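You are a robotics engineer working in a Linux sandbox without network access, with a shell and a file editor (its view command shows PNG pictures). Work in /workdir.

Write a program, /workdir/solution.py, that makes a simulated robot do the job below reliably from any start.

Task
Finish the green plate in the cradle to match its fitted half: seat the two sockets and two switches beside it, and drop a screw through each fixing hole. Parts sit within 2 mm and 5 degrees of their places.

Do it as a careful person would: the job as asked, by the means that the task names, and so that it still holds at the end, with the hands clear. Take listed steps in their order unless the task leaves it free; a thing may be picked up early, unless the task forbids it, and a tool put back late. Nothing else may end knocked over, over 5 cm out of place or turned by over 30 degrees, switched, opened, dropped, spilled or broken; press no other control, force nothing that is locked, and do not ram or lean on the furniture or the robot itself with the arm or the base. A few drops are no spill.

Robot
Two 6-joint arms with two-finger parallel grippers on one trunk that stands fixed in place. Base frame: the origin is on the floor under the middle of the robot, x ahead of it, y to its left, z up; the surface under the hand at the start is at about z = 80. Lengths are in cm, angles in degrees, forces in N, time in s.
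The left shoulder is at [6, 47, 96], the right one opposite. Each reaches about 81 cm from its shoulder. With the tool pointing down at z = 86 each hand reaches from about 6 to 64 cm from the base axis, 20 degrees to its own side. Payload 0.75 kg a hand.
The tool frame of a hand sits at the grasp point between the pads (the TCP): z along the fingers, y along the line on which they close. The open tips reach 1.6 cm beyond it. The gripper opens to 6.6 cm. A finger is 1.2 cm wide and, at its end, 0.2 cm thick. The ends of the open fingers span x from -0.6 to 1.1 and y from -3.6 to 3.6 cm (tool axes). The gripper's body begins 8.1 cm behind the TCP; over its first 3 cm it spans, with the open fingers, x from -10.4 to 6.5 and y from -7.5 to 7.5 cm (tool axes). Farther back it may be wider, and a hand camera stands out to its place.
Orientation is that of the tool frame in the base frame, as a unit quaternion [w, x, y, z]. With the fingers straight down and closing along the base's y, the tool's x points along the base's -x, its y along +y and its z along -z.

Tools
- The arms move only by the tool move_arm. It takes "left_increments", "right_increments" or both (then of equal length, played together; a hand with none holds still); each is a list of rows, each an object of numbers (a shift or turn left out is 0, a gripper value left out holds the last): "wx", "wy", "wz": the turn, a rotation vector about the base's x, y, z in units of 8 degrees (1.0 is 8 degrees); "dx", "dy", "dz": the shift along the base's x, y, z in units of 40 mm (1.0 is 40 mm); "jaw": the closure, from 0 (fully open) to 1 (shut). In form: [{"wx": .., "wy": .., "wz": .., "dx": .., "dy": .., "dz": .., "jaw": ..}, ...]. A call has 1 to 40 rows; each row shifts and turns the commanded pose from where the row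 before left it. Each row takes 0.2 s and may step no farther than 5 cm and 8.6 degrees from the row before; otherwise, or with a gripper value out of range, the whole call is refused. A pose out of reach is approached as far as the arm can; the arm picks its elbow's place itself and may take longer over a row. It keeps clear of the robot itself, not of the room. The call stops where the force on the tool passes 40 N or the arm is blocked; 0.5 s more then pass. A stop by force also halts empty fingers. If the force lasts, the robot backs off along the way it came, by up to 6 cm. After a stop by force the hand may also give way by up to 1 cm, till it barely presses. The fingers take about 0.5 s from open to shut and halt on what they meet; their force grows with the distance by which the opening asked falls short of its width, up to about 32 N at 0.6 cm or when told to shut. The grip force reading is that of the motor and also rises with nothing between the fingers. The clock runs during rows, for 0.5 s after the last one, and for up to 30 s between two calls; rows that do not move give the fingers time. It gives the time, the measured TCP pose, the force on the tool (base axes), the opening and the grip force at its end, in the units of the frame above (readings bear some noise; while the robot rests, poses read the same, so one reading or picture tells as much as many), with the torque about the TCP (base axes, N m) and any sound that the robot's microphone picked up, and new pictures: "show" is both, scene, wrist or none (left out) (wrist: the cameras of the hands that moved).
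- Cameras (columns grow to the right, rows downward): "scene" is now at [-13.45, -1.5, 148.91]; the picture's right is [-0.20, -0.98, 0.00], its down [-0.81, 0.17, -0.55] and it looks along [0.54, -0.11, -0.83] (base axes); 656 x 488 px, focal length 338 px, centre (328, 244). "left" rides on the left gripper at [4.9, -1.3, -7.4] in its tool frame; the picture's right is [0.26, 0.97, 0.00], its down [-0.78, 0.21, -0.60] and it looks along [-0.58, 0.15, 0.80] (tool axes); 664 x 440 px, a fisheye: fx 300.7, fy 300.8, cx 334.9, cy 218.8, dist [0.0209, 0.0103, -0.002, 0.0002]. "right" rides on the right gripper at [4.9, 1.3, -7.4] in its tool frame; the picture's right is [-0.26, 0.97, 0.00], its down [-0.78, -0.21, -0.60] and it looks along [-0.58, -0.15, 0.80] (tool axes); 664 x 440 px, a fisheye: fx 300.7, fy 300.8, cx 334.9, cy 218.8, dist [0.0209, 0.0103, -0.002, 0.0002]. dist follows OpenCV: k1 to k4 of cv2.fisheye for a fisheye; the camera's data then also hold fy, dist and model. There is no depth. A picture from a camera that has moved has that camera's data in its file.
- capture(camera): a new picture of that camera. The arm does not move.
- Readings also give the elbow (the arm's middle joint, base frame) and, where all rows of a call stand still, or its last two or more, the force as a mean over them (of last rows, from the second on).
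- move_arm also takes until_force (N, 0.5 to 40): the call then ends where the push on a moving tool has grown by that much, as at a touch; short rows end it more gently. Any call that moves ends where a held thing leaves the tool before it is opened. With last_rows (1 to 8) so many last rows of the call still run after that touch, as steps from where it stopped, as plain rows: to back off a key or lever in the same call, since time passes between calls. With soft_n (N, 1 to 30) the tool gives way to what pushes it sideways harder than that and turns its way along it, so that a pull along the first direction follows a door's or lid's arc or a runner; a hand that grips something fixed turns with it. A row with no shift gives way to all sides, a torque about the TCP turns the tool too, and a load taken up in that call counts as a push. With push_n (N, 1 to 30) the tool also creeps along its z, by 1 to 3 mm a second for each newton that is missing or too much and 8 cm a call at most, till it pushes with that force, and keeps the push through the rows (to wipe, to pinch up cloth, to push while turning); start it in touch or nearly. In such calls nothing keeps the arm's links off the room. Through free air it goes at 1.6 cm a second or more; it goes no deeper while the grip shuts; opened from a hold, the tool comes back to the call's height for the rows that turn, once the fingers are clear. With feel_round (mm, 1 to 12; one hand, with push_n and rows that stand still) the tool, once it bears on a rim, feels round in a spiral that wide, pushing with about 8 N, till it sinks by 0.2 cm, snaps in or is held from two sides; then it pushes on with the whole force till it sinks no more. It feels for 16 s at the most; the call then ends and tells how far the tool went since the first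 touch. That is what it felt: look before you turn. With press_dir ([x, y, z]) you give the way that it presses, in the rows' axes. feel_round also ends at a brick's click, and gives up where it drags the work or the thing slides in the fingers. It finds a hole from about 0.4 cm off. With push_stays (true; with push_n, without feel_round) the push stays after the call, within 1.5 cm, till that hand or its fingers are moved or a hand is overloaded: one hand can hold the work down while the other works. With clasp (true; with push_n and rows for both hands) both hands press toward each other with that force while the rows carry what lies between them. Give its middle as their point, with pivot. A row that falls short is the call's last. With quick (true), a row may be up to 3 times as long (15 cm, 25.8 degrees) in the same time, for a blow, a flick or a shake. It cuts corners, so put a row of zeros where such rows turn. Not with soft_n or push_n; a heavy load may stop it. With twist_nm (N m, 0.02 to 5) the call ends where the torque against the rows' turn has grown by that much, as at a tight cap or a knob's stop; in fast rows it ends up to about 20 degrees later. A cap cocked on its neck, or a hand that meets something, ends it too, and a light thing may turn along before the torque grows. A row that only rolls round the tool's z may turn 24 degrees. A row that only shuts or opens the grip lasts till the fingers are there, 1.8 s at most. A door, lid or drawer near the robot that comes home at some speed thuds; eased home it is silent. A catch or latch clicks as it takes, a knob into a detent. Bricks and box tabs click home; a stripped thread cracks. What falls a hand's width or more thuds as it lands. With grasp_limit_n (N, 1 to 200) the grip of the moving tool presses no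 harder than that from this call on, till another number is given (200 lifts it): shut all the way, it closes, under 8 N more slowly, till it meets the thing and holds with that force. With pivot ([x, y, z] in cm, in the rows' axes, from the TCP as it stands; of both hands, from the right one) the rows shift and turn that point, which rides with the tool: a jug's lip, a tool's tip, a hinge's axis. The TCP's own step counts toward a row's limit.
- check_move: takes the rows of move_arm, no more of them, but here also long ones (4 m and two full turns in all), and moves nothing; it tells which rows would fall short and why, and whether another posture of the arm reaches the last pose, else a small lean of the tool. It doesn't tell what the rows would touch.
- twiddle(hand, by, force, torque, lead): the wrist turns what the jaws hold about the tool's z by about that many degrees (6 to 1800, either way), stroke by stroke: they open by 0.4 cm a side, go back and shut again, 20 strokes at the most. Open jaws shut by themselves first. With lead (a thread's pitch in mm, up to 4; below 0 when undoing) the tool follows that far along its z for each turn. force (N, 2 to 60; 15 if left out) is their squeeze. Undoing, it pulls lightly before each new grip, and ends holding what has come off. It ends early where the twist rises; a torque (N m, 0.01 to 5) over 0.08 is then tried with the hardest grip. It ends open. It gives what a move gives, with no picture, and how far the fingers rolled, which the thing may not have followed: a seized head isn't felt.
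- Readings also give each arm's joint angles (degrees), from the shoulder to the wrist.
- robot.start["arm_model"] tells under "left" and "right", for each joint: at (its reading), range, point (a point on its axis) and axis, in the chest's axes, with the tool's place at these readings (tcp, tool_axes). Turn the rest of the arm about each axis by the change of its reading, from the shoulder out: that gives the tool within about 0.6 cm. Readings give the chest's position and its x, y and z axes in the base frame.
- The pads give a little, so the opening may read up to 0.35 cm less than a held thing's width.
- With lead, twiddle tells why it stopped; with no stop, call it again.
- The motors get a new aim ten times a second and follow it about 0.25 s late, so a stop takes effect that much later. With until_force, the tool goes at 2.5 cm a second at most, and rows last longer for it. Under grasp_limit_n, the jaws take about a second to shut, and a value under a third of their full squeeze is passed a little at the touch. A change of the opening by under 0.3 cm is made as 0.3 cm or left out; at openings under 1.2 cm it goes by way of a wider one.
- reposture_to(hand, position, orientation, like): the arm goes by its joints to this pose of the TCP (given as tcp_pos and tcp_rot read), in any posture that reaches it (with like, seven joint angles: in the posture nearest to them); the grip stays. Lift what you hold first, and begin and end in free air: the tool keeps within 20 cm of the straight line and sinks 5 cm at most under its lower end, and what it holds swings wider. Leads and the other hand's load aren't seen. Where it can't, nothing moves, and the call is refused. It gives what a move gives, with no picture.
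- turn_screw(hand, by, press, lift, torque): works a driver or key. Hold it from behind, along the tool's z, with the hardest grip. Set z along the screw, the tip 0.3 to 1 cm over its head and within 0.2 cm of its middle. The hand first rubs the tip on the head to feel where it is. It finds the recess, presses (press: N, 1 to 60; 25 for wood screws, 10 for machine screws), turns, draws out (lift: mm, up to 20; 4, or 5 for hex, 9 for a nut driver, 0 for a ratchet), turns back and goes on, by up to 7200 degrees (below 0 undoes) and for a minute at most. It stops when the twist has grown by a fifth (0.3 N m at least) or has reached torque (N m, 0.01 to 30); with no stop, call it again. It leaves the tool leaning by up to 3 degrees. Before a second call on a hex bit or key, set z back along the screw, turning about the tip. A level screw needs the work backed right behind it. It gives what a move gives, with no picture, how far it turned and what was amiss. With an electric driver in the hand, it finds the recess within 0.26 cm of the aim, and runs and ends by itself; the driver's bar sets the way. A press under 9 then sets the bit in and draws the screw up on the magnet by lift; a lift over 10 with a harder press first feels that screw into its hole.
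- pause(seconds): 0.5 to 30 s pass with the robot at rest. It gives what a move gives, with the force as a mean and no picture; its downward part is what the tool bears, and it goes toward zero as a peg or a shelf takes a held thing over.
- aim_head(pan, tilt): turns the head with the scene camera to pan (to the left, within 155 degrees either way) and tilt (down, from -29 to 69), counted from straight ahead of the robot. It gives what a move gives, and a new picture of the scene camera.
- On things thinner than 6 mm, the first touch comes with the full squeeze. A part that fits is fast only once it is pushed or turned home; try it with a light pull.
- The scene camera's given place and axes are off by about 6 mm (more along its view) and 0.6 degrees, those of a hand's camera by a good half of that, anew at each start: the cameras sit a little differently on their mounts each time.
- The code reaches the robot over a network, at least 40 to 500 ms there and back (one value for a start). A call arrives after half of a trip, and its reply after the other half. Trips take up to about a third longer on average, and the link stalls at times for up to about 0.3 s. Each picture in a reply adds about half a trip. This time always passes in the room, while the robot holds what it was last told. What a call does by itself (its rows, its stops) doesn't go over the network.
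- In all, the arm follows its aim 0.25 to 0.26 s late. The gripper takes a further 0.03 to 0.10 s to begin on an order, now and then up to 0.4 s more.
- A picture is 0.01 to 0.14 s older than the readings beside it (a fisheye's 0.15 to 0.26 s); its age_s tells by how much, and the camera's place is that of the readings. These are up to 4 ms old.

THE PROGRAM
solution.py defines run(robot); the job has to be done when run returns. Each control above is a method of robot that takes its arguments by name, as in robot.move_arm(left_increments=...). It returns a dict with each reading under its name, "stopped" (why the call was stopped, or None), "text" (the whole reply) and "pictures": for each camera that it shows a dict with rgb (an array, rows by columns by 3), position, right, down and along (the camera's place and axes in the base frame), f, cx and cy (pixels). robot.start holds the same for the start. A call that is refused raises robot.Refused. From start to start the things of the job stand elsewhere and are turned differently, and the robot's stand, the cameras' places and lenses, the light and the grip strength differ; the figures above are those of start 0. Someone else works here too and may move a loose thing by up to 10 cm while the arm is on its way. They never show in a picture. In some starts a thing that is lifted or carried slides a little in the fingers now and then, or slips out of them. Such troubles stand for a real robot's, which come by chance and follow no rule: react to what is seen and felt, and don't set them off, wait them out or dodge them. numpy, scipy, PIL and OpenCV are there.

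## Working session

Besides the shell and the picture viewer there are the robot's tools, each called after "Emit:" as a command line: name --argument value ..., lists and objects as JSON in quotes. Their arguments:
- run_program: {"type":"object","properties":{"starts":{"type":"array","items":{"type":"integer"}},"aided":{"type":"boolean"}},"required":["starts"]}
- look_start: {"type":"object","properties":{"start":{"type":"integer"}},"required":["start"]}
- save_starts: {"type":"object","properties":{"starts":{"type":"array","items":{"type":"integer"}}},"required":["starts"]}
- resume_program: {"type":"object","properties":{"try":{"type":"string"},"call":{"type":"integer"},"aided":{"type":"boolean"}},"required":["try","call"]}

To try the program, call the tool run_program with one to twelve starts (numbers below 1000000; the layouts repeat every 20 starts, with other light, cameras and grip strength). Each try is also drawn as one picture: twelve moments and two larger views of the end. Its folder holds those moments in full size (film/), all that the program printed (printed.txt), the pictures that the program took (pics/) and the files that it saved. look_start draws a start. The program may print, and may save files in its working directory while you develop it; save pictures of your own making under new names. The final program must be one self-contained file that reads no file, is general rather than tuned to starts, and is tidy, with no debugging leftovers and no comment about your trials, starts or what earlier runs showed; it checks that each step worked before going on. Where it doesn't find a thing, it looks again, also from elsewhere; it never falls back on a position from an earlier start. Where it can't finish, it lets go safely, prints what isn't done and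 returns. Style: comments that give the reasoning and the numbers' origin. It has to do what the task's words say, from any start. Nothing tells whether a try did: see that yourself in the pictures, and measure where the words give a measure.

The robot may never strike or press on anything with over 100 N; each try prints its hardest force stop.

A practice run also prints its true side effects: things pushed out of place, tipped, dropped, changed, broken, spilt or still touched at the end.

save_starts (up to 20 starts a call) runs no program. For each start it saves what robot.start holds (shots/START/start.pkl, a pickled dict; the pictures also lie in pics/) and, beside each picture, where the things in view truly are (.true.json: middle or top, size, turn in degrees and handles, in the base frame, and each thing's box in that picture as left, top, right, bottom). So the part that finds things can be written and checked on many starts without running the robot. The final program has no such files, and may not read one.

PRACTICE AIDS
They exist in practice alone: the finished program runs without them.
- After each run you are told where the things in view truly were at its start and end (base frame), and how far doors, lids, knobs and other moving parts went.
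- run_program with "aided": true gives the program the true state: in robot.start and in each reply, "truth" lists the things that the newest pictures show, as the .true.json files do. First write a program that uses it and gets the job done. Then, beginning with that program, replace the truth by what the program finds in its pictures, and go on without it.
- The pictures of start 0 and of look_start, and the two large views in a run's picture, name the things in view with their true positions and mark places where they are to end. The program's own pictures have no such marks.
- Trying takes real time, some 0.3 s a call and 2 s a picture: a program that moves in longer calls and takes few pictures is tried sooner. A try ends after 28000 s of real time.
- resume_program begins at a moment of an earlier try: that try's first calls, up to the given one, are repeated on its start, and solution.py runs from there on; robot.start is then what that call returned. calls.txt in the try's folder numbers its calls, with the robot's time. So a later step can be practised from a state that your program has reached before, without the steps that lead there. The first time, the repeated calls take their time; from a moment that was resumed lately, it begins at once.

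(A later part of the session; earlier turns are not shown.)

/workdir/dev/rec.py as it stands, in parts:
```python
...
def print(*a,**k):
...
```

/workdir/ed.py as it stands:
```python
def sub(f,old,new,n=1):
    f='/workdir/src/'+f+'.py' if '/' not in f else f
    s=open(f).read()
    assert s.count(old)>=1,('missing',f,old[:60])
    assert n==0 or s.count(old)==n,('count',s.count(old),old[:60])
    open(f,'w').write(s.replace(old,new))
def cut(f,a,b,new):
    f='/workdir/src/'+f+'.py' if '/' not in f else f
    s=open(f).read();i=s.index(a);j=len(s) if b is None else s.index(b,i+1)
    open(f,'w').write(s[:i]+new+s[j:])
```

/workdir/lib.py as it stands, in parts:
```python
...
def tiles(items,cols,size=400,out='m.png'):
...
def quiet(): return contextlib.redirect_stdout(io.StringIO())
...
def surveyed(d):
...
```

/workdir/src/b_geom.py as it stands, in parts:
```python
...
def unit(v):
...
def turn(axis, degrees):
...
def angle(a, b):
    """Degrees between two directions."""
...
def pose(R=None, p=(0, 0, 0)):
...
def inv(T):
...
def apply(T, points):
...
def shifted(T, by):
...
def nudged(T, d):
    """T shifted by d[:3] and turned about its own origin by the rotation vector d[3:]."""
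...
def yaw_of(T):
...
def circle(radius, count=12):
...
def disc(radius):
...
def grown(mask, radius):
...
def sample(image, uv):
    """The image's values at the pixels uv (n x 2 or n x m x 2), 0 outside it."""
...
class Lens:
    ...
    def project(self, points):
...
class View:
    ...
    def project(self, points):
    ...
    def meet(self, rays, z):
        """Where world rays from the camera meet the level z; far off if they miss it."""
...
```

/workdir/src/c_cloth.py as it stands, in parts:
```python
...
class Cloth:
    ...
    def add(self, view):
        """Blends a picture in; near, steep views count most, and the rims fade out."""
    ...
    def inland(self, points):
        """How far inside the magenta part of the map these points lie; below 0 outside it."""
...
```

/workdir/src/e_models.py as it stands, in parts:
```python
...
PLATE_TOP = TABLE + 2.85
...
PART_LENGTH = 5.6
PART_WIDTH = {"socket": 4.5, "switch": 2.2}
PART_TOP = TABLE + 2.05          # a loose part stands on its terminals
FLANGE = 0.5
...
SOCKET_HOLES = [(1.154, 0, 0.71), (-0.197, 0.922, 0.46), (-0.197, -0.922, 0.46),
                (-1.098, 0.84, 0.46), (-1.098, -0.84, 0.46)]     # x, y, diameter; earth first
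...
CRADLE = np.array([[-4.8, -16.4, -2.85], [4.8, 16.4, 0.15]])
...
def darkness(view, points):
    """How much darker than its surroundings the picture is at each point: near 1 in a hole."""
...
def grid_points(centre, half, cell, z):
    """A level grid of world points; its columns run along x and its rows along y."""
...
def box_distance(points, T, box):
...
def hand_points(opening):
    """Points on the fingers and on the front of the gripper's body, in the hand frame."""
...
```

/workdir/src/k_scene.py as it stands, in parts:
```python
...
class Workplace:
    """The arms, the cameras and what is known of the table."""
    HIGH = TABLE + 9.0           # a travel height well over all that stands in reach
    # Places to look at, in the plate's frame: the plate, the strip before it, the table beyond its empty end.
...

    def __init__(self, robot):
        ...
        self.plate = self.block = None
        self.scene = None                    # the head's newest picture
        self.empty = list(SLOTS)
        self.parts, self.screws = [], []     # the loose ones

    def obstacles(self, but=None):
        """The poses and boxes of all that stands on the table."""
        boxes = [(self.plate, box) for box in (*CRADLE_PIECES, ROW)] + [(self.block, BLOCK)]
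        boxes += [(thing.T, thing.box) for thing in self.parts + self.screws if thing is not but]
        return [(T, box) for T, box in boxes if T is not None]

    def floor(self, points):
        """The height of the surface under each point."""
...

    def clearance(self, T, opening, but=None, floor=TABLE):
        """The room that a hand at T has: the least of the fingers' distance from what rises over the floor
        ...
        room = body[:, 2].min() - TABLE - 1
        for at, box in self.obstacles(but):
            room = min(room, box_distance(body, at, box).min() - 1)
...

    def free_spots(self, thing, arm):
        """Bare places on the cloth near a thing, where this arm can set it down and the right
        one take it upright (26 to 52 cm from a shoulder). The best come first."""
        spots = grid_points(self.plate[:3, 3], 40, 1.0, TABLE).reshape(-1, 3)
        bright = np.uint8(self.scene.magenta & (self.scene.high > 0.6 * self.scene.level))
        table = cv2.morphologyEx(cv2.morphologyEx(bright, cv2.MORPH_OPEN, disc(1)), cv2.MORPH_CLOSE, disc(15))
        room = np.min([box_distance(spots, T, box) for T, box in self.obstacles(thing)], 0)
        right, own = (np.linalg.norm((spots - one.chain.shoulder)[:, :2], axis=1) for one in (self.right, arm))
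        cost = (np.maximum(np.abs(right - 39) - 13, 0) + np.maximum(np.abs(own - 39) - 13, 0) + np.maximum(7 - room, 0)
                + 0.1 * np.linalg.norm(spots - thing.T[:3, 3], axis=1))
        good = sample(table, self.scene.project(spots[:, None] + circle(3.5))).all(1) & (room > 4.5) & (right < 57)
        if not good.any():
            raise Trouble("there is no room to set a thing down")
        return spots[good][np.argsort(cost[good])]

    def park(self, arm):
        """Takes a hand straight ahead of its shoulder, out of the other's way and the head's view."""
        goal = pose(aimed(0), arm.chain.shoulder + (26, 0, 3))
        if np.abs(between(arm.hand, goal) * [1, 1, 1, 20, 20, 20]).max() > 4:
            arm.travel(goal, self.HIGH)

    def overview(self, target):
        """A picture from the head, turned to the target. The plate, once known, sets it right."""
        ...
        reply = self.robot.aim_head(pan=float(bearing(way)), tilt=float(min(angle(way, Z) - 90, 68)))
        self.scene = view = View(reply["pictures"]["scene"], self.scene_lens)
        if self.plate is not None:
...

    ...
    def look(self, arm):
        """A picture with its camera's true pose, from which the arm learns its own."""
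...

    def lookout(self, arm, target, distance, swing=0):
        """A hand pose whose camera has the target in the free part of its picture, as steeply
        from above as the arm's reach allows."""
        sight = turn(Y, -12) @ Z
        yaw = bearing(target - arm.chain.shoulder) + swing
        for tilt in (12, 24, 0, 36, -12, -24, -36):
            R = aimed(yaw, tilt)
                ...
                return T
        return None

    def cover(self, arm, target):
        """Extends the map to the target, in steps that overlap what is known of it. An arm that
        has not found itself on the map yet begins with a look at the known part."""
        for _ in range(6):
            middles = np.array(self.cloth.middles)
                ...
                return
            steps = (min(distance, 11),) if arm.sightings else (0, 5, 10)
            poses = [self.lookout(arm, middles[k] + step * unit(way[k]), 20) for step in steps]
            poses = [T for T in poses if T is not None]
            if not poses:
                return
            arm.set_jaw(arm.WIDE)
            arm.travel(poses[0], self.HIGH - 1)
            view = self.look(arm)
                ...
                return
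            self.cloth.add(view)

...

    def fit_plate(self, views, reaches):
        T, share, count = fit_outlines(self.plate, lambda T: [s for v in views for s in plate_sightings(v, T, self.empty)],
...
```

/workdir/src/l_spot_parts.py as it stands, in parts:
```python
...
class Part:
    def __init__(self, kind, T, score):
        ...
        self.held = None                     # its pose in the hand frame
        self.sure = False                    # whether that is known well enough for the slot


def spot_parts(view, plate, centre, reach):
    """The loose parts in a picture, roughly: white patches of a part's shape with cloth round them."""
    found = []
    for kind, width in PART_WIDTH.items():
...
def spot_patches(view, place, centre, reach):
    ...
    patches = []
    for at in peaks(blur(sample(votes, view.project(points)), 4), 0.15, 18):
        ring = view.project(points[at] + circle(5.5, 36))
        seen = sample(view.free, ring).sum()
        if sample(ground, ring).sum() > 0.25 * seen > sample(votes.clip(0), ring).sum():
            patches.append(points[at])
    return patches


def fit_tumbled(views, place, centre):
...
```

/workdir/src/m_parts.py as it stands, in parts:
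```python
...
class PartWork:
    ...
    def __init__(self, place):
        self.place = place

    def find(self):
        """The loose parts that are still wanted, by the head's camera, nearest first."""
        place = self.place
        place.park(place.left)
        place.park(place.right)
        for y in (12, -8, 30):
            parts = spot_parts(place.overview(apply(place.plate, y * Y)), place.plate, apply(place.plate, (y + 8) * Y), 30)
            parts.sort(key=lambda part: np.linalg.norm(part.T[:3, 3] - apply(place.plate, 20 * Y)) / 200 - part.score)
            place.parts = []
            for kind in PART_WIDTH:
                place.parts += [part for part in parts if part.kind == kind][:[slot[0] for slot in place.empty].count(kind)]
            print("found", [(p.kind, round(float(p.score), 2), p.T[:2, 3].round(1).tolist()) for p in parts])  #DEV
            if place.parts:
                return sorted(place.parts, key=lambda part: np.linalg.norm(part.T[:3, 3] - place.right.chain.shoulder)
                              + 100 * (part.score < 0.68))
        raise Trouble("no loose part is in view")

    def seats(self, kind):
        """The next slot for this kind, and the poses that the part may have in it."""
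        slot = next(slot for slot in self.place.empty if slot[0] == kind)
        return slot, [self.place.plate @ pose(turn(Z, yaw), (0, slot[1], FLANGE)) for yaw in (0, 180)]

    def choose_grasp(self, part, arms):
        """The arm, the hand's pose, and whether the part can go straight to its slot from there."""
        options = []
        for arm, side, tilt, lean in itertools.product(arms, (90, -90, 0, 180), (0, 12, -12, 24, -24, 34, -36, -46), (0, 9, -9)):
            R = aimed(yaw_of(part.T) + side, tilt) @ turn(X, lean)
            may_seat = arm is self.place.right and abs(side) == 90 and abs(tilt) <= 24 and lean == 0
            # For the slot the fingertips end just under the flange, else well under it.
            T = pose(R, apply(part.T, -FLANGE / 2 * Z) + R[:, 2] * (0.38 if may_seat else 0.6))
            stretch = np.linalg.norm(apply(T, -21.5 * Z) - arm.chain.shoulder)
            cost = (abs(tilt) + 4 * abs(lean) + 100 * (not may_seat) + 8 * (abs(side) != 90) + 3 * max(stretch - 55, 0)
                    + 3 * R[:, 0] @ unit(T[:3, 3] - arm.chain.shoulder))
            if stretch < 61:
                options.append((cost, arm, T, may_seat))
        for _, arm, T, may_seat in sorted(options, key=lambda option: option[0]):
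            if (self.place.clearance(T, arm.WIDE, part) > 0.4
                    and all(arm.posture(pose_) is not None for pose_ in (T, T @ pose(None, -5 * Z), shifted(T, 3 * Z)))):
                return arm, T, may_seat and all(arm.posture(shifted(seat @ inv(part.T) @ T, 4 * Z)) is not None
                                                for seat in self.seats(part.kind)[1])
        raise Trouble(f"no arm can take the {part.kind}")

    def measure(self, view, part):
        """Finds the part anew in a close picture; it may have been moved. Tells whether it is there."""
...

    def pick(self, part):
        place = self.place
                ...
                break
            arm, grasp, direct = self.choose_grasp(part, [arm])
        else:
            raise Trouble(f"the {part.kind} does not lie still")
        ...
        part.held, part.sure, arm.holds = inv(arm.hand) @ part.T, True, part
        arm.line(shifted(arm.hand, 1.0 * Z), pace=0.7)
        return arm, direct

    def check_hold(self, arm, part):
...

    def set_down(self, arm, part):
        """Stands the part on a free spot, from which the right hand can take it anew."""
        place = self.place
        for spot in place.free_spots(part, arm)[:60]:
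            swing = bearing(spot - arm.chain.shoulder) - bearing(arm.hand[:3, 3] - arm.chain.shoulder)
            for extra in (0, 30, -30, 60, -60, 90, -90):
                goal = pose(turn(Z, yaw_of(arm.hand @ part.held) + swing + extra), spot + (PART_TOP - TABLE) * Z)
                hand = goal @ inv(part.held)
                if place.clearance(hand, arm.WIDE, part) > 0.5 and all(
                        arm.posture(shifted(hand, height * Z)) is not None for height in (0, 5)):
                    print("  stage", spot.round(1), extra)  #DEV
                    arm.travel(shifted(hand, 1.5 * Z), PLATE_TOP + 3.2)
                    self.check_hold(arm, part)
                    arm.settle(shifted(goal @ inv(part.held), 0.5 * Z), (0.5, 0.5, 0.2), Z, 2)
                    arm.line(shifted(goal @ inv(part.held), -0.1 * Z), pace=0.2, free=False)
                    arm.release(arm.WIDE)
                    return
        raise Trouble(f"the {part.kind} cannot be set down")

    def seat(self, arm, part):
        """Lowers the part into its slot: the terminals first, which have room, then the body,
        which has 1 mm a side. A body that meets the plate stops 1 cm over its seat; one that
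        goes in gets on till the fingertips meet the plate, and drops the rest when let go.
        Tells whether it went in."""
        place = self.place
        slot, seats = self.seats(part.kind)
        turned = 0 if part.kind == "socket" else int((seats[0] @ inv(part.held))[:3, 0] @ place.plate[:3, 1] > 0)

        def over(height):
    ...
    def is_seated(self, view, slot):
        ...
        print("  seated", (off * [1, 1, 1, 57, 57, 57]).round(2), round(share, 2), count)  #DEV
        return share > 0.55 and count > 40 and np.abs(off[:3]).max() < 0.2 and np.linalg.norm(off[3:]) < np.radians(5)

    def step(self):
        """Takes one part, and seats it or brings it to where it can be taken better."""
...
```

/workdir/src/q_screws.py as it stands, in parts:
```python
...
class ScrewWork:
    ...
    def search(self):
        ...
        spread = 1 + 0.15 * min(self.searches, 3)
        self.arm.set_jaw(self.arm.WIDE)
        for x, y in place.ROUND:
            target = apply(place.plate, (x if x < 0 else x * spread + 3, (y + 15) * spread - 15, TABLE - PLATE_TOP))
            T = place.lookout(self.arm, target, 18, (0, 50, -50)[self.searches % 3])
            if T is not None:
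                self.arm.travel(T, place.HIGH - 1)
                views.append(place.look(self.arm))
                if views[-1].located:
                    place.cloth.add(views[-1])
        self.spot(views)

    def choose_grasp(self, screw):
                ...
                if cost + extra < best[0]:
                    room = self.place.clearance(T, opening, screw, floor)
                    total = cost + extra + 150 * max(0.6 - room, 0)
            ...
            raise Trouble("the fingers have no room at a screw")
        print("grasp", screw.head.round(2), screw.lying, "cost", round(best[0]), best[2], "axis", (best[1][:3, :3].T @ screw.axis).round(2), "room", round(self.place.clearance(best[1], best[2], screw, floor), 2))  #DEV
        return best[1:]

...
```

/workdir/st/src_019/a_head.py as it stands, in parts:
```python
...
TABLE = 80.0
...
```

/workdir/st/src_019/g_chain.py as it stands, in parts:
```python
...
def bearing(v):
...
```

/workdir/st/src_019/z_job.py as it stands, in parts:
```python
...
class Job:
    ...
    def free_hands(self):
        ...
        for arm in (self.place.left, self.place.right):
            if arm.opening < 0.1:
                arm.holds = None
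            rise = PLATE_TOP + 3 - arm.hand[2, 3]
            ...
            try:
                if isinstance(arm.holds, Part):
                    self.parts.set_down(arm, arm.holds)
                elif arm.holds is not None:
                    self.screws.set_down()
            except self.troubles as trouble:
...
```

View /workdir/m.png

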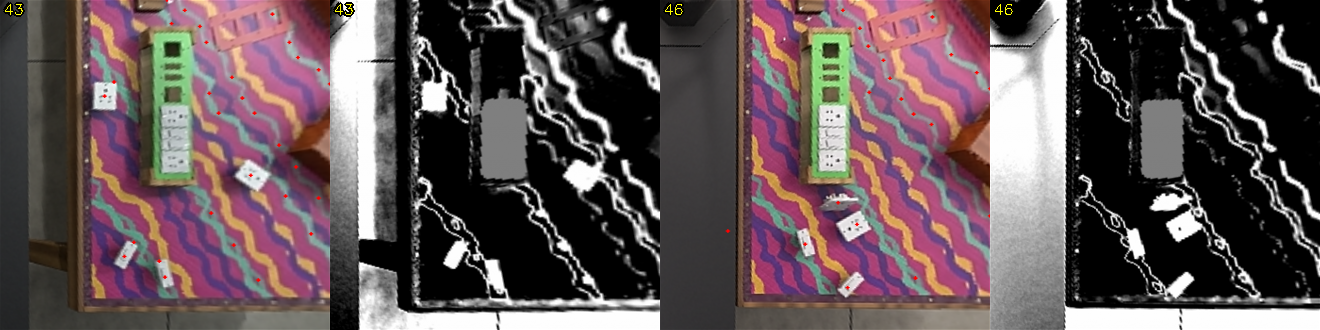

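```bash
cd /workdir && cat > e.py <<'E'
exec(open('ed.py').read())
cut('l_spot_parts','''        ring = view.project(points[at] + circle(5.5, 36))''','''            patches.append''','''        ring = view.project(points[at] + circle(5, 36))
        seen = sample(view.free, ring).sum()
        if sample(ground, ring).sum() > 0.2 * seen and sample(votes, ring).sum() < -0.2 * seen:
''')
sub('l_spot_parts',"view.project(points)), 4), 0.15, 18)","view.project(points)), 3), 0.15, 18)")
sub('l_spot_parts',"""        self.sure = False                    # whether that is known well enough for the slot
""","""        self.sure = False                    # whether that is known well enough for the slot

    @property
    def stands(self):
        return angle(self.T[:3, 2], Z) < 12 and abs(self.T[2, 3] - PART_TOP) < 0.45
""")
# workplace
sub('k_scene','''    def lookout(self, arm, target, distance, swing=0):
        """A hand pose whose camera has the target in the free part of its picture, as steeply
        from above as the arm's reach allows."""''','''    def lookout(self, arm, target, distance, swing=0, slant=0):
        """A hand pose whose camera has the target in the free part of its picture, with the
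        line of sight as near to this slant from the plumb line as the arm's reach allows."""''')
sub('k_scene',"for tilt in (12, 24, 0, 36, -12, -24, -36):","for tilt in sorted((12, 24, 0, 36, -12, -24, -36), key=lambda tilt: abs(abs(tilt - 12) - slant)):")
sub('k_scene','''    def cover(self, arm, target):''','''    def visit(self, arm, target, distance, swing=0, slant=0):
        """A picture from such a lookout, or None if there is none in reach."""
        T = self.lookout(arm, target, distance, swing, slant)
        if T is None:
            return None
        self.park(self.left if arm is self.right else self.right)
        arm.set_jaw(arm.WIDE)
        arm.travel(T, self.HIGH)
        return self.look(arm)

    def cover(self, arm, target):''')
sub('k_scene','''        has not found itself on the map yet begins with a look at the known part."""
''','''        has not found itself on the map yet begins with a look at the known part, which the
        right one first carries to where both reach, beside the plate's fitted end."""
        if not arm.sightings:
            shared = apply(self.plate, (-10, 20, TABLE - PLATE_TOP))
            self.cover(self.right, np.array([min(shared[0], 38), np.clip(shared[1], -3, 3), TABLE]))
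''')
cut('k_scene','''            steps = (min(distance, 11),)''','''            self.cloth.add(view)''','''            steps = (min(distance, 11),) if arm.sightings else (0, 5, 10)
            view = next(filter(None, (self.visit(arm, middles[k] + step * unit(way[k]), 20) for step in steps)), None)
            if view is None or not view.located:
                return
''')
sub('k_scene',"HIGH = TABLE + 9.0 ","HIGH = TABLE + 8.0 ")
sub('k_scene',"self.HIGH - 1","self.HIGH",0)
sub('k_scene',"grid_points(self.plate[:3, 3], 40, 1.0, TABLE)","grid_points(self.plate[:3, 3], 40, 2.0, TABLE)")
sub('k_scene','''    def fit_plate(self, views, reaches):''','''    def plate_views(self):
        """Two close pictures of the half that is to be fitted."""
        views = [self.visit(self.right, apply(self.plate, y * Y), 14) for y in (-4, -10)]
        return [view for view in views if view is not None]

    def fit_plate(self, views, reaches):''')
cut('q_screws','''        self.arm.set_jaw(self.arm.WIDE)
        for x, y''','''    def choose_grasp''','''        for x, y in place.ROUND:
            target = apply(place.plate, (x if x < 0 else x * spread + 3, (y + 15) * spread - 15, TABLE - PLATE_TOP))
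            view = place.visit(self.arm, target, 18, (0, 50, -50)[self.searches % 3])
            if view is not None and view.located:
                views.append(view)
                place.cloth.add(view)
        self.spot(views)

''')
# parts
cut('m_parts','''        self.place = place
''','''    def seats(''','''        self.place = place
        self.lost = None                     # where a part fell or was missed

    def find(self):
        """Notes the standing parts that are still wanted, by the head's camera, nearest first."""
        place = self.place
        place.park(place.left)
        place.park(place.right)
        parts = spot_parts(place.overview(apply(place.plate, 12 * Y)), place.plate, apply(place.plate, 15 * Y), 35)
        parts.sort(key=lambda part: np.linalg.norm(part.T[:3, 3] - apply(place.plate, 20 * Y)) / 200 - part.score)
        print("found", [(p.kind, round(float(p.score), 2), p.T[:2, 3].round(1).tolist()) for p in parts])  #DEV
        wanted = [kind for kind, _ in place.empty]
        place.parts = [part for kind in PART_WIDTH for part in [one for one in parts if one.kind == kind][:wanted.count(kind)]]
        place.parts.sort(key=lambda part: np.linalg.norm(part.T[:3, 3] - place.right.chain.shoulder))

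    def nearer_arm(self, point):
        """The right arm as far as it looks straight down, beyond that the nearer one."""
        left, right = (np.linalg.norm((point - arm.chain.shoulder)[:2]) for arm in (self.place.left, self.place.right))
        return self.place.right if right < max(left, 54) else self.place.left

    def examine(self, patch):
        """The part at this patch, seen from above and from three sides, or None."""
        place, arm = self.place, self.nearer_arm(patch)
        place.cover(arm, patch)
        lift = (place.floor(patch + circle(3)).max() - TABLE) * Z
        above = place.visit(arm, patch + lift, 18)
        patches = spot_patches(above, place, patch, 6) if above is not None else []
        if not patches:
            return None
        centre = min(patches, key=lambda other: np.linalg.norm(other - patch))
        centre = above.meet(centre - above.eye, centre[2] + lift[2] / 2)
        views = [above] + [place.visit(arm, centre + lift / 2, 17, swing, 36) for swing in (100, 0, -100)]
        part = fit_tumbled([view for view in views if view is not None], place, centre)
        print("examined", place.robot.n, part.kind, apply(part.T, part.box.mean(0)).round(2), round(angle(part.T[:3, 2], Z)), round(part.score, 2))  #DEV
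        if part.stands:
            part.T = pose(turn(Z, yaw_of(part.T)), (*part.T[:2, 3], PART_TOP))
        return part if part.score > 0.65 else None

    def seek(self, spots):
        """Looks with the hands' cameras for a part in any pose, from over each spot in turn."""
        place = self.place
        known = [part.T[:3, 3] for part in place.parts]
        for spot in spots:
            view = place.visit(self.nearer_arm(spot), spot, 24)
            for patch in spot_patches(view, place, spot, 15) if view is not None else []:
                if all(np.linalg.norm((patch - other)[:2]) > 2.5 for other in known):
                    known.append(patch)
                    part = self.examine(patch)
                    if part is not None:
                        return part
        return None

    def next_part(self):
        """The part that was lost, else the nearest that the head sees well, else any that the hands find."""
        place = self.place
        if self.lost is not None:
            spot, self.lost = np.array([*self.lost[:2], TABLE]), None
            part = self.seek([spot, *(spot + circle(12, 4))])
            if part is not None:
                return part
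        self.find()
        doubtful = [part.T[:3, 3] - 2 * Z for part in place.parts if part.score < 0.68]
        place.parts = [part for part in place.parts if part.score >= 0.68]
        around = [(x, y, TABLE - PLATE_TOP) for y in (10, -8, 28, -26) for x in (9, -7)]
        part = place.parts.pop(0) if place.parts else self.seek(doubtful + list(apply(place.plate, around)))
        if part is None:
            raise Trouble("no loose part is in view")
        return part

''')
sub('m_parts','''        """The arm, the hand's pose, and whether the part can go straight to its slot from there."""''','''        """For a standing part: the arm, the hand's pose, and whether the part can go straight
        to its slot from there. None if no hand has the reach or the room."""''')
sub('m_parts','''        raise Trouble(f"no arm can take the {part.kind}")

''','''        return None

''')
cut('m_parts','''    def pick(self, part):''','''        arm.set_jaw(arm.WIDE)
        for _ in range(3):''','''    def pick(self, part, arm, grasp, direct):
        """Takes a standing part, looking at it anew on the way down. Tells whether it can go straight to its slot."""
        place = self.place
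        print("pick", part.kind, arm.side, direct, (inv(part.T) @ grasp)[:3, :3].round(2).tolist())  #DEV
        place.cover(arm, part.T[:3, 3] - 2 * Z)
        place.make_way(arm)
''')
sub('k_scene',"        self.park(self.left if arm is self.right else self.right)\n        arm.set_jaw(arm.WIDE)\n","        self.make_way(arm)\n")
sub('k_scene','''    def overview(''','''    def make_way(self, arm):
        """Readies an empty hand for work: the other one parks, and its own fingers open."""
        self.park(self.left if arm is self.right else self.right)
        arm.set_jaw(arm.WIDE)

    def overview(''')
sub('m_parts','''        place.make_way(arm)
        arm.set_jaw(arm.WIDE)
''','''        place.make_way(arm)
''')
sub('m_parts','''            arm, grasp, direct = self.choose_grasp(part, [arm])
''','''            choice = self.choose_grasp(part, [arm])
            if choice is None:
                raise Trouble(f"the {part.kind} has been moved out of the {arm.side} hand's reach")
            _, grasp, direct = choice
''')
sub('m_parts','''        arm.line(shifted(arm.hand, 1.0 * Z), pace=0.7)
        return arm, direct
''','''        self.lift(arm, part, 1.0)
        return direct

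    def lift(self, arm, part, height):
        """Lifts a part; one that lies partly under the plate's rim is first drawn out from there."""
        corners = apply(inv(self.place.plate) @ part.T, part.corners)
        under = CRADLE[1, 0] - np.abs(corners[:, 0]).min()
        if under > 0 and corners[:, 2].mean() < -0.5 and abs(corners[:, 1].mean()) < CRADLE[1, 1]:
            out = self.place.plate[:3, 0] * np.sign(corners[:, 0].mean())
            arm.line(shifted(arm.hand, under * out + 0.3 * Z), pace=0.5, free=False)
        arm.line(shifted(arm.hand, height * Z), pace=0.7, free=part.sure)

    def rescue(self, part):
        """Takes a part that lies anyhow, so as to stand it up, and gives the arm.

        The hand leans toward the part's face as far as it can. Leaning the other way it then
        sets the part down up to 90 degrees nearer to upright; face down takes two such turns.
        """
        place, options = self.place, []
        fingers = hand_points(Arm.WIDE)[0]
        for axis, sign, askew, tilt, depth in itertools.product(range(3), (1, -1), (0, 12, 24), range(-48, 41, 8), (0.8, 0.4, 0.1)):
            line = sign * part.T[:3, axis]
            slope = 90 - angle(line, Z)
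            lean = slope - np.clip(slope, -askew, askew)
            R = turn(Z, bearing(line) - 90) @ turn(X, lean) @ aimed(0, tilt)
            T = pose(R, apply(part.T, part.box.mean(0) if axis == 2 else -FLANGE / 2 * Z) + depth * R[:, 2])
            T[2, 3] += max(TABLE + 0.12 - apply(T, fingers)[:, 2].min(), 0)
            cost = (2 * max(angle(R[:, 2], -part.T[:3, 2]) - 32, 0) + 0.5 * angle(R[:, 2], -Z) + askew
                    + (0, 10, 200)[axis] - 30 * depth)
            for arm in (place.right, place.left) if abs(lean) < 45 else ():
                if np.linalg.norm(apply(T, -21.5 * Z) - arm.chain.shoulder) < 61:
                    options.append((cost + 10 * (arm is not self.nearer_arm(T[:3, 3])), arm, T, line))
        for cost, arm, T, line in sorted(options, key=lambda option: option[0]):
            path = [T @ pose(None, -back * Z) for back in (4.5, 2, 0)]
            if (min(place.clearance(one, opening) for one in path for opening in (arm.WIDE, PART_LENGTH)) > 0.1
                    and all(arm.posture(one) is not None for one in path + [shifted(T, 4 * Z)])):
                break
        else:
            raise Trouble(f"no arm can take the {part.kind}")
        print("rescue", arm.side, round(cost), "lean", round(angle(T[:3, 2], -Z)), (inv(part.T) @ T)[:3, 1:].T.round(2).tolist())  #DEV
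        place.cover(arm, part.T[:3, 3])
        place.make_way(arm)
        arm.travel(path[0], place.HIGH)
        place.look(arm)
        arm.settle(path[0], (0.3, 0.2, 0.4), Z, 3)
        arm.line(T, pace=0.5, free=False)
        arm.line(T, pace=0.5, free=False)
        arm.grip(0, grasp_limit_n=200)
        print("  gripped", arm.opening, apply(inv(T), arm.hand[:3, 3]).round(2))  #DEV
        if arm.opening < 0.3:
            raise Trouble(f"the fingers missed the {part.kind}")
        squared = nudged(part.T, np.r_[0, 0, 0, np.cross(line, T[:3, 1])])
        part.held, arm.holds = inv(arm.hand) @ squared, part
        self.lift(arm, part, 3.0)
        return arm
''')
cut('m_parts','''    def set_down(self''','''    def seat(''','''    def set_down(self, arm, part):
        """Sets the part on a free spot, as upright as the hand can lean, for the right hand to take anew."""
        place, upright = self.place, part.held[:3, :3].T

        def rested(hand):
            points = np.vstack([apply(part.held, part.corners), hand_points(arm.WIDE)[0]])
            return shifted(hand, (TABLE - apply(hand, points)[:, 2].min()) * Z)
        shortfalls = sorted({max(angle(upright[:, 2], -Z) - lean, 0) for lean in (52, 46, 38, 28, 14)})
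        spots = place.free_spots(part, arm)[:40]
        for short, swing, spot in itertools.product(shortfalls, (0, 45, -45, 90, -90, 180), spots):
            R = turn(np.cross(upright[:, 2], -Z) + 1e-9, short) @ upright
            hand = rested(pose(turn(Z, bearing(spot - arm.chain.shoulder) + swing + 90 - bearing(R[:, 1])) @ R, spot))
            if place.clearance(hand, arm.WIDE) > 0.1 and all(arm.posture(shifted(hand, up * Z)) is not None for up in (0, 5)):
                break
        else:
            raise Trouble(f"the {part.kind} cannot be set down")
        print("  stage", spot.round(1), swing, "short", round(short))  #DEV
        arm.travel(shifted(hand, 1.5 * Z), PLATE_TOP + 2 + max(hand[2, 3] - TABLE, 1.2 if part.stands else 3.5))
        if part.sure:
            self.check_hold(arm, part)
        else:
            place.look(arm)
        arm.settle(shifted(rested(hand), 0.5 * Z), (0.5, 0.5, 0.2), Z, 2)
        arm.line(shifted(rested(hand), -0.1 * Z), pace=0.2, free=False)
        arm.release(arm.WIDE)
        self.lost = None if part.stands else spot

''')
sub('m_parts','''        return share > 0.55 and count > 40 and np.abs(off[:3]).max() < 0.2 and np.linalg.norm(off[3:]) < np.radians(5)
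''','''        right_way = kind == "switch" or np.median(darkness(view, apply(T, np.array(SOCKET_HOLES) * (1, 1, 0)))) > 0.3
        return right_way and share > 0.55 and count > 40 and np.abs(off * [1, 1, 1, 2.3, 2.3, 2.3]).max() < 0.2
''')
cut('m_parts','''    def step(self):''',None,'''    def review(self):
        """Looks at the plate after a mishap: it may have shifted in the cradle, and a part may sit after all."""
        place = self.place
        views = place.plate_views()
        bare = [copy.copy(view) for view in views if view.located]
        for view in bare:
            view.free = view.free * ~grown(cv2.erode(view.pale, disc(2)) > 0.5, 8)
        if bare:
            place.fit_plate(bare, (6, 3, 2))
        place.empty[:] = [slot for slot in place.empty if not any(self.is_seated(view, slot) for view in views)]

    def step(self):
        """Takes one part, and seats it or brings it to where it can be taken better."""
        place = self.place
        if self.lost is not None and box_distance(self.lost, place.plate, CRADLE) < 8:
            self.review()
        if not place.empty:
            return
        part = self.next_part()
        self.lost = part.T[:3, 3]
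        choice = self.choose_grasp(part, (place.right, place.left)) if part.stands else None
        if choice is None:
            self.set_down(self.rescue(part), part)
        elif not (self.pick(part, *choice) and self.seat(choice[0], part)):
            self.set_down(choice[0], part)
        else:
            slot, (seat, _) = self.seats(part.kind)
            self.lost = seat[:3, 3]
            if not self.is_seated(place.look(place.right), slot):
                raise Trouble(f"the {part.kind} does not sit in its slot")
            place.empty.remove(slot)
            self.lost = None
''')
sub('m_parts',"self.place.clearance(T, arm.WIDE, part)","self.place.clearance(T, arm.WIDE)")
sub('z_job','''            if arm.opening < 0.1:
''','''            if isinstance(arm.holds, Part):
                self.parts.lost = arm.hand[:3, 3]
            if arm.opening < 0.1:
''')
# nothing in hand is on the lists any more
sub('k_scene',"def obstacles(self, but=None):","def obstacles(self):")
sub('k_scene'," if thing is not but]","]")
sub('k_scene',"def clearance(self, T, opening, but=None, floor=TABLE):","def clearance(self, T, opening, floor=TABLE):")
sub('k_scene',"self.obstacles(but)","self.obstacles()")
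sub('k_scene',"self.obstacles(thing)","self.obstacles()")
sub('q_screws',"clearance(T, opening, screw, floor)","clearance(T, opening, floor)")
sub('q_screws',"clearance(best[1], best[2], screw, floor)","clearance(best[1], best[2], floor)")
E
python3 e.py; grep -n "cover(place.right\|stage\|^pick" runs/020_start48/log.txt runs/019_start4[0159]/log.txt runs/019_start5[12]/log.txt | grep stage | cut -c6-80 | awk '{printf "%s %s %s | ",substr($1,1,11),$3,$4}'; echo; grep "^pick\|False" runs/020_start48/log.txt; grep -c "look.*False" runs/020*/log.txt
```

```text
020_start48 [37.3 -6.2 | 019_start40 [27.9 -1.9 | 019_start40 [27.9 -2. | 019_start40 [27.9 -2. | 019_start41 [26.1 2.7 | 019_start45 [ 50.5 | 019_start49 [ 49.8 | 019_start49 [26.8 0.8 | 019_start49 [26.8 0. | 019_start49 [26.8 0. | 019_start49 [26.8 0. | 019_start49 [26.8 0. | 019_start51 [27.4 -0.1 | 019_start52 [28.3 0.1 | 019_start52 [27.3 0. | 019_start52 [28.3 0. | 
pick socket left False [[0.0, -1.0, 0.0], [-1.0, -0.0, 0.0], [0.0, 0.0, -1.0]]
pick socket left False [[0.98, -0.0, -0.21], [-0.0, -1.0, 0.0], [-0.21, 0.0, -0.98]]
pick switch left False [[-0.0, -1.0, 0.0], [-1.0, 0.0, 0.0], [0.0, 0.0, -1.0]]
pick switch left False [[-0.0, 1.0, 0.0], [0.81, 0.0, -0.59], [-0.59, 0.0, -0.81]]
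runs/020_start43/log.txt:0
runs/020_start44/log.txt:0
runs/020_start46/log.txt:0
runs/020_start48/log.txt:0
runs/020_start50/log.txt:0
runs/020_start53/log.txt:0
runs/020_start55/log.txt:0
runs/020_start56/log.txt:0
```

```bash
cd /workdir && cat > t2.py <<'E'
exec(open('lib.py').read())
d=sys.argv[1]
surveyed(d);P=J.parts
with quiet(): P.find()
class Got(Exception): pass
def travel(s,T,f): raise Got(T)
Arm.travel=travel
out=[d]
while W.parts:
    part=W.parts.pop(0);o=[]
    for k in range(4):
        c=P.choose_grasp(part,(W.right,W.left))
        if c is None: o.append('NONE');break
        arm,T,direct=c;o.append(arm.side[0]+str(round(angle(T[:3,2],-Z))))
        if direct: break
        part.held=inv(T)@part.T;t0=time.time()
        try:
            with quiet(): P.set_down(arm,part)
        except Got as g: part.T=shifted(g.args[0],-1.5*Z)@part.held;o.append(f'{part.T[:2,3].round()}{round(angle(part.T[:3,2],Z)) or ""} {time.time()-t0:.0f}s')
        except Trouble as e: o.append(str(e));break
    out.append(' '.join(o))
print(' | '.join(out))
E
ls -d runs/020* runs/012_start3[48] | cut -d/ -f2 | xargs -P2 -n1 python3 t2.py 2>&1 | tail -20
```

```text
012_start38 | r24 | l12 [28.  1.] 0s r0 | l0 [28.  1.] 0s r0 | l0 [28.  1.] 0s r0
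012_start34 | l0 the socket cannot be set down | l0 the socket cannot be set down | l0 the switch cannot be set down | l0 the switch cannot be set down
020_start43 | r12 | r24 | r36 [ 35. -35.] 0s r0 | l0 [38. -1.] 0s r0
020_start44 | r0 | l0 [28. -0.] 0s r0 | l24 [28.  0.] 0s r0 | l12 [28.  0.] 0s r0
020_start46 | r0 | r0 | r12 | l0 [28.  1.] 0s r0
020_start48 | l0 the socket cannot be set down | l24 the socket cannot be set down | l0 the switch cannot be set down | l36 [ 38. -14.] 0s r0
020_start50 | l0 [33.  3.] 0s r0 | l36 [33.  3.] 0s r0 | l0 [33.  3.] 0s r0 | l24 [33.  3.] 0s r0
020_start53 | r0 | r12 | l0 [32.  2.] 0s r0 | l24 [32.  2.] 0s r0
020_start55 | r0 | r0 | r0 | r37 [36. -6.] 0s r0
020_start56 | r0 | r24 | l0 [27. -2.] 0s r0 | l0 [27. -2.] 0s r0
```

```bash
cd /workdir && python3 - <<'E'
exec(open('/workdir/ed.py').read())
sub('m_parts','''            cost = (abs(tilt) + 4 * abs(lean) + 100 * (not may_seat) + 8 * (abs(side) != 90) + 3 * max(stretch - 55, 0)
                    + 3 * R[:, 0] @ unit(T[:3, 3] - arm.chain.shoulder))''','''            # A hand that passes a part on reaches 4 cm farther with a little tilt.
            cost = ((abs(tilt) if may_seat else 100 + abs(abs(tilt) - 14)) + 4 * abs(lean) + 8 * (abs(side) != 90)
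                    + 3 * max(stretch - 55, 0) + 3 * R[:, 0] @ unit(T[:3, 3] - arm.chain.shoulder))''')
sub('k_scene',"circle(3.5)","circle(2.8)")
E
ls -d runs/020_start48 runs/020_start50 runs/012_start3[48] | cut -d/ -f2 | xargs -P2 -n1 python3 t2.py 2>&1 | tail -20
```

```text
012_start38 | r24 | l12 [26.  3.] 0s r0 | l12 [26.  3.] 0s r0 | l12 [26.  3.] 0s r0
012_start34 | l12 the socket cannot be set down | l12 the socket cannot be set down | l12 the switch cannot be set down | l12 [30. -5.] 0s r0
020_start48 | l12 [38. -0.] 1s r0 | l24 [36. -6.] 0s r0 | l12 [38. -0.] 1s r0 | l36 [36. -6.] 0s r0
020_start50 | l12 [31.  3.] 0s r0 | l36 [ 31. -11.] 0s r0 | l12 [31.  3.] 0s r0 | l24 [31.  3.] 0s r0
```

```bash
cd /workdir && cat > t.py <<'E'
exec(open('lib.py').read())
it=[]
for d in ('012_start34','020_start48'):
    surveyed(d);P=J.parts
    with quiet(): P.find()
    S=W.free_spots(W.parts[0],W.left)
    print(W.plate[:2,3],[p.T[:2,3].round(1) for p in W.parts],S[:8,:2].round(1).tolist())
    it.append((W.scene.rgb,W.scene.project(apply(W.plate,8*Y)),130,d,W.scene.project(S[:40]),W.scene.project(S[40:])))
tiles(it,2,500)
E
python3 t.py
```

```text
[42.03  -9.508] [array([32.6, 16.3]), array([43.2, 17.3]), array([30.6, 27.3]), array([50.4, 22.9])] [[30.0, -5.5], [30.0, -7.5], [30.0, -9.5], [30.0, -11.5], [30.0, -13.5], [30.0, -15.5], [30.0, -17.5], [30.0, -29.5]]
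[ 48.322 -10.176] [array([44.4, 13. ]), array([57.8, 12. ]), array([42.8, 24.4]), array([68.4, 14.2])] [[36.3, -6.2], [36.3, -8.2], [38.3, -0.2], [38.3, -2.2], [38.3, -4.2], [36.3, -10.2], [36.3, -14.2], [38.3, -12.2]]
```

View /workdir/m.png

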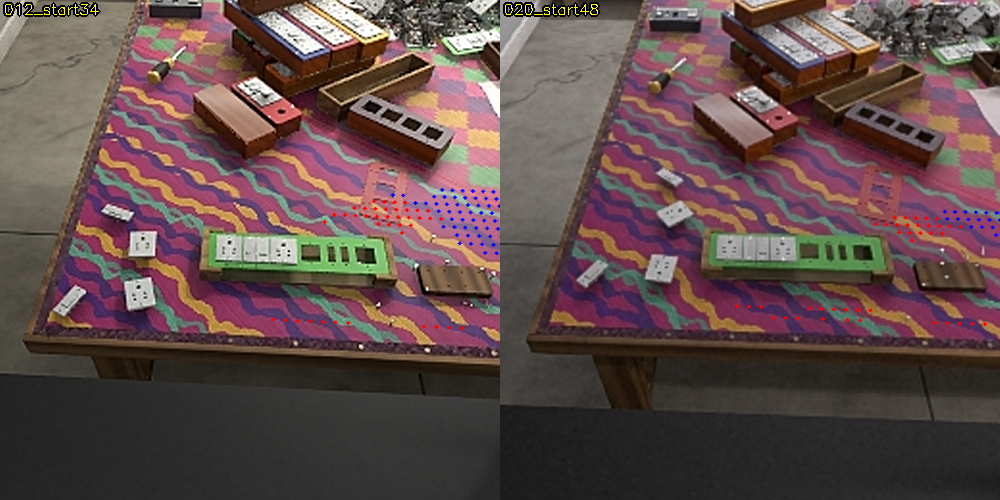

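```bash
cd /workdir && python3 - <<'E'
exec(open('/workdir/ed.py').read())
cut('k_scene','''    def free_spots(''','''    def park''','''    def free_spots(self, thing, arm):
        """Bare places on the cloth near a thing, where this arm can set it down and the right
        one take it upright (26 to 52 cm from a shoulder). The best come first. Other people's
        work begins 15 cm behind the plate's middle."""
        spots = grid_points((-28, 0), 40, 1.5, TABLE - PLATE_TOP).reshape(-1, 3)
        spots = apply(self.plate, spots[spots[:, 0] < 11.5])
        room = np.min([box_distance(spots, T, box) for T, box in self.obstacles()], 0)
        room = np.minimum(room, np.add(self.cloth.inland(spots), 2))
        right, own = (np.linalg.norm((spots - one.chain.shoulder)[:, :2], axis=1) for one in (self.right, arm))
        cost = (np.maximum(np.abs(right - 39) - 13, 0) + np.maximum(np.abs(own - 39) - 13, 0) + np.maximum(7 - room, 0)
                + 0.1 * np.linalg.norm(spots - thing.T[:3, 3], axis=1))
        good = (room > 4.2) & (right < 58)
        if not good.any():
            raise Trouble("there is no room to set a thing down")
        return spots[good][np.argsort(cost[good])]

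''')
sub('k_scene',"        self.scene = None                    # the head's newest picture\n","")
sub('k_scene',"self.scene = view = View","view = View")
E
ls -d runs/020* runs/012_start3[48] | cut -d/ -f2 | xargs -P2 -n1 python3 t2.py 2>&1 | tail -20
```

```text
012_start34 | l12 [31.  1.] 0s r0 | l12 [31.  1.] 0s r0 | l12 [31.  1.] 0s r0 | l12 [30.  1.] 0s r0
012_start38 | r24 | l12 [27.  0.] 0s r0 | l12 [27.  0.] 0s r0 | l12 [27.  0.] 0s r0
020_start43 | r12 | r24 | r36 [ 57. -46.] 0s r0 | l12 [37. -5.] 0s r0
020_start44 | r0 | l12 [28. -1.] 0s r0 | l24 [28. -0.] 0s r0 | l12 [28. -1.] 0s r0
020_start46 | r0 | r0 | r12 | l12 [30.  0.] 0s r0
020_start48 | l12 [37.  2.] 1s r12 | l24 [37.  2.] 0s r12 | l12 [37.  2.] 1s r12 | l36 [37. -4.] 0s r0
020_start50 | l12 [32.  1.] 0s r0 | l36 [33. -6.] 0s r0 | l12 [32.  2.] 0s r0 | l24 [32.  2.] 0s r0
020_start53 | r0 | r12 | l12 [32.  1.] 0s r0 | l24 [32. -0.] 0s r0
020_start55 | r0 | r0 | r0 | r37 [38. -6.] 0s r0
020_start56 | r0 | r24 | l12 [26.  1.] 0s r0 | l12 [26.  1.] 0s r0
```

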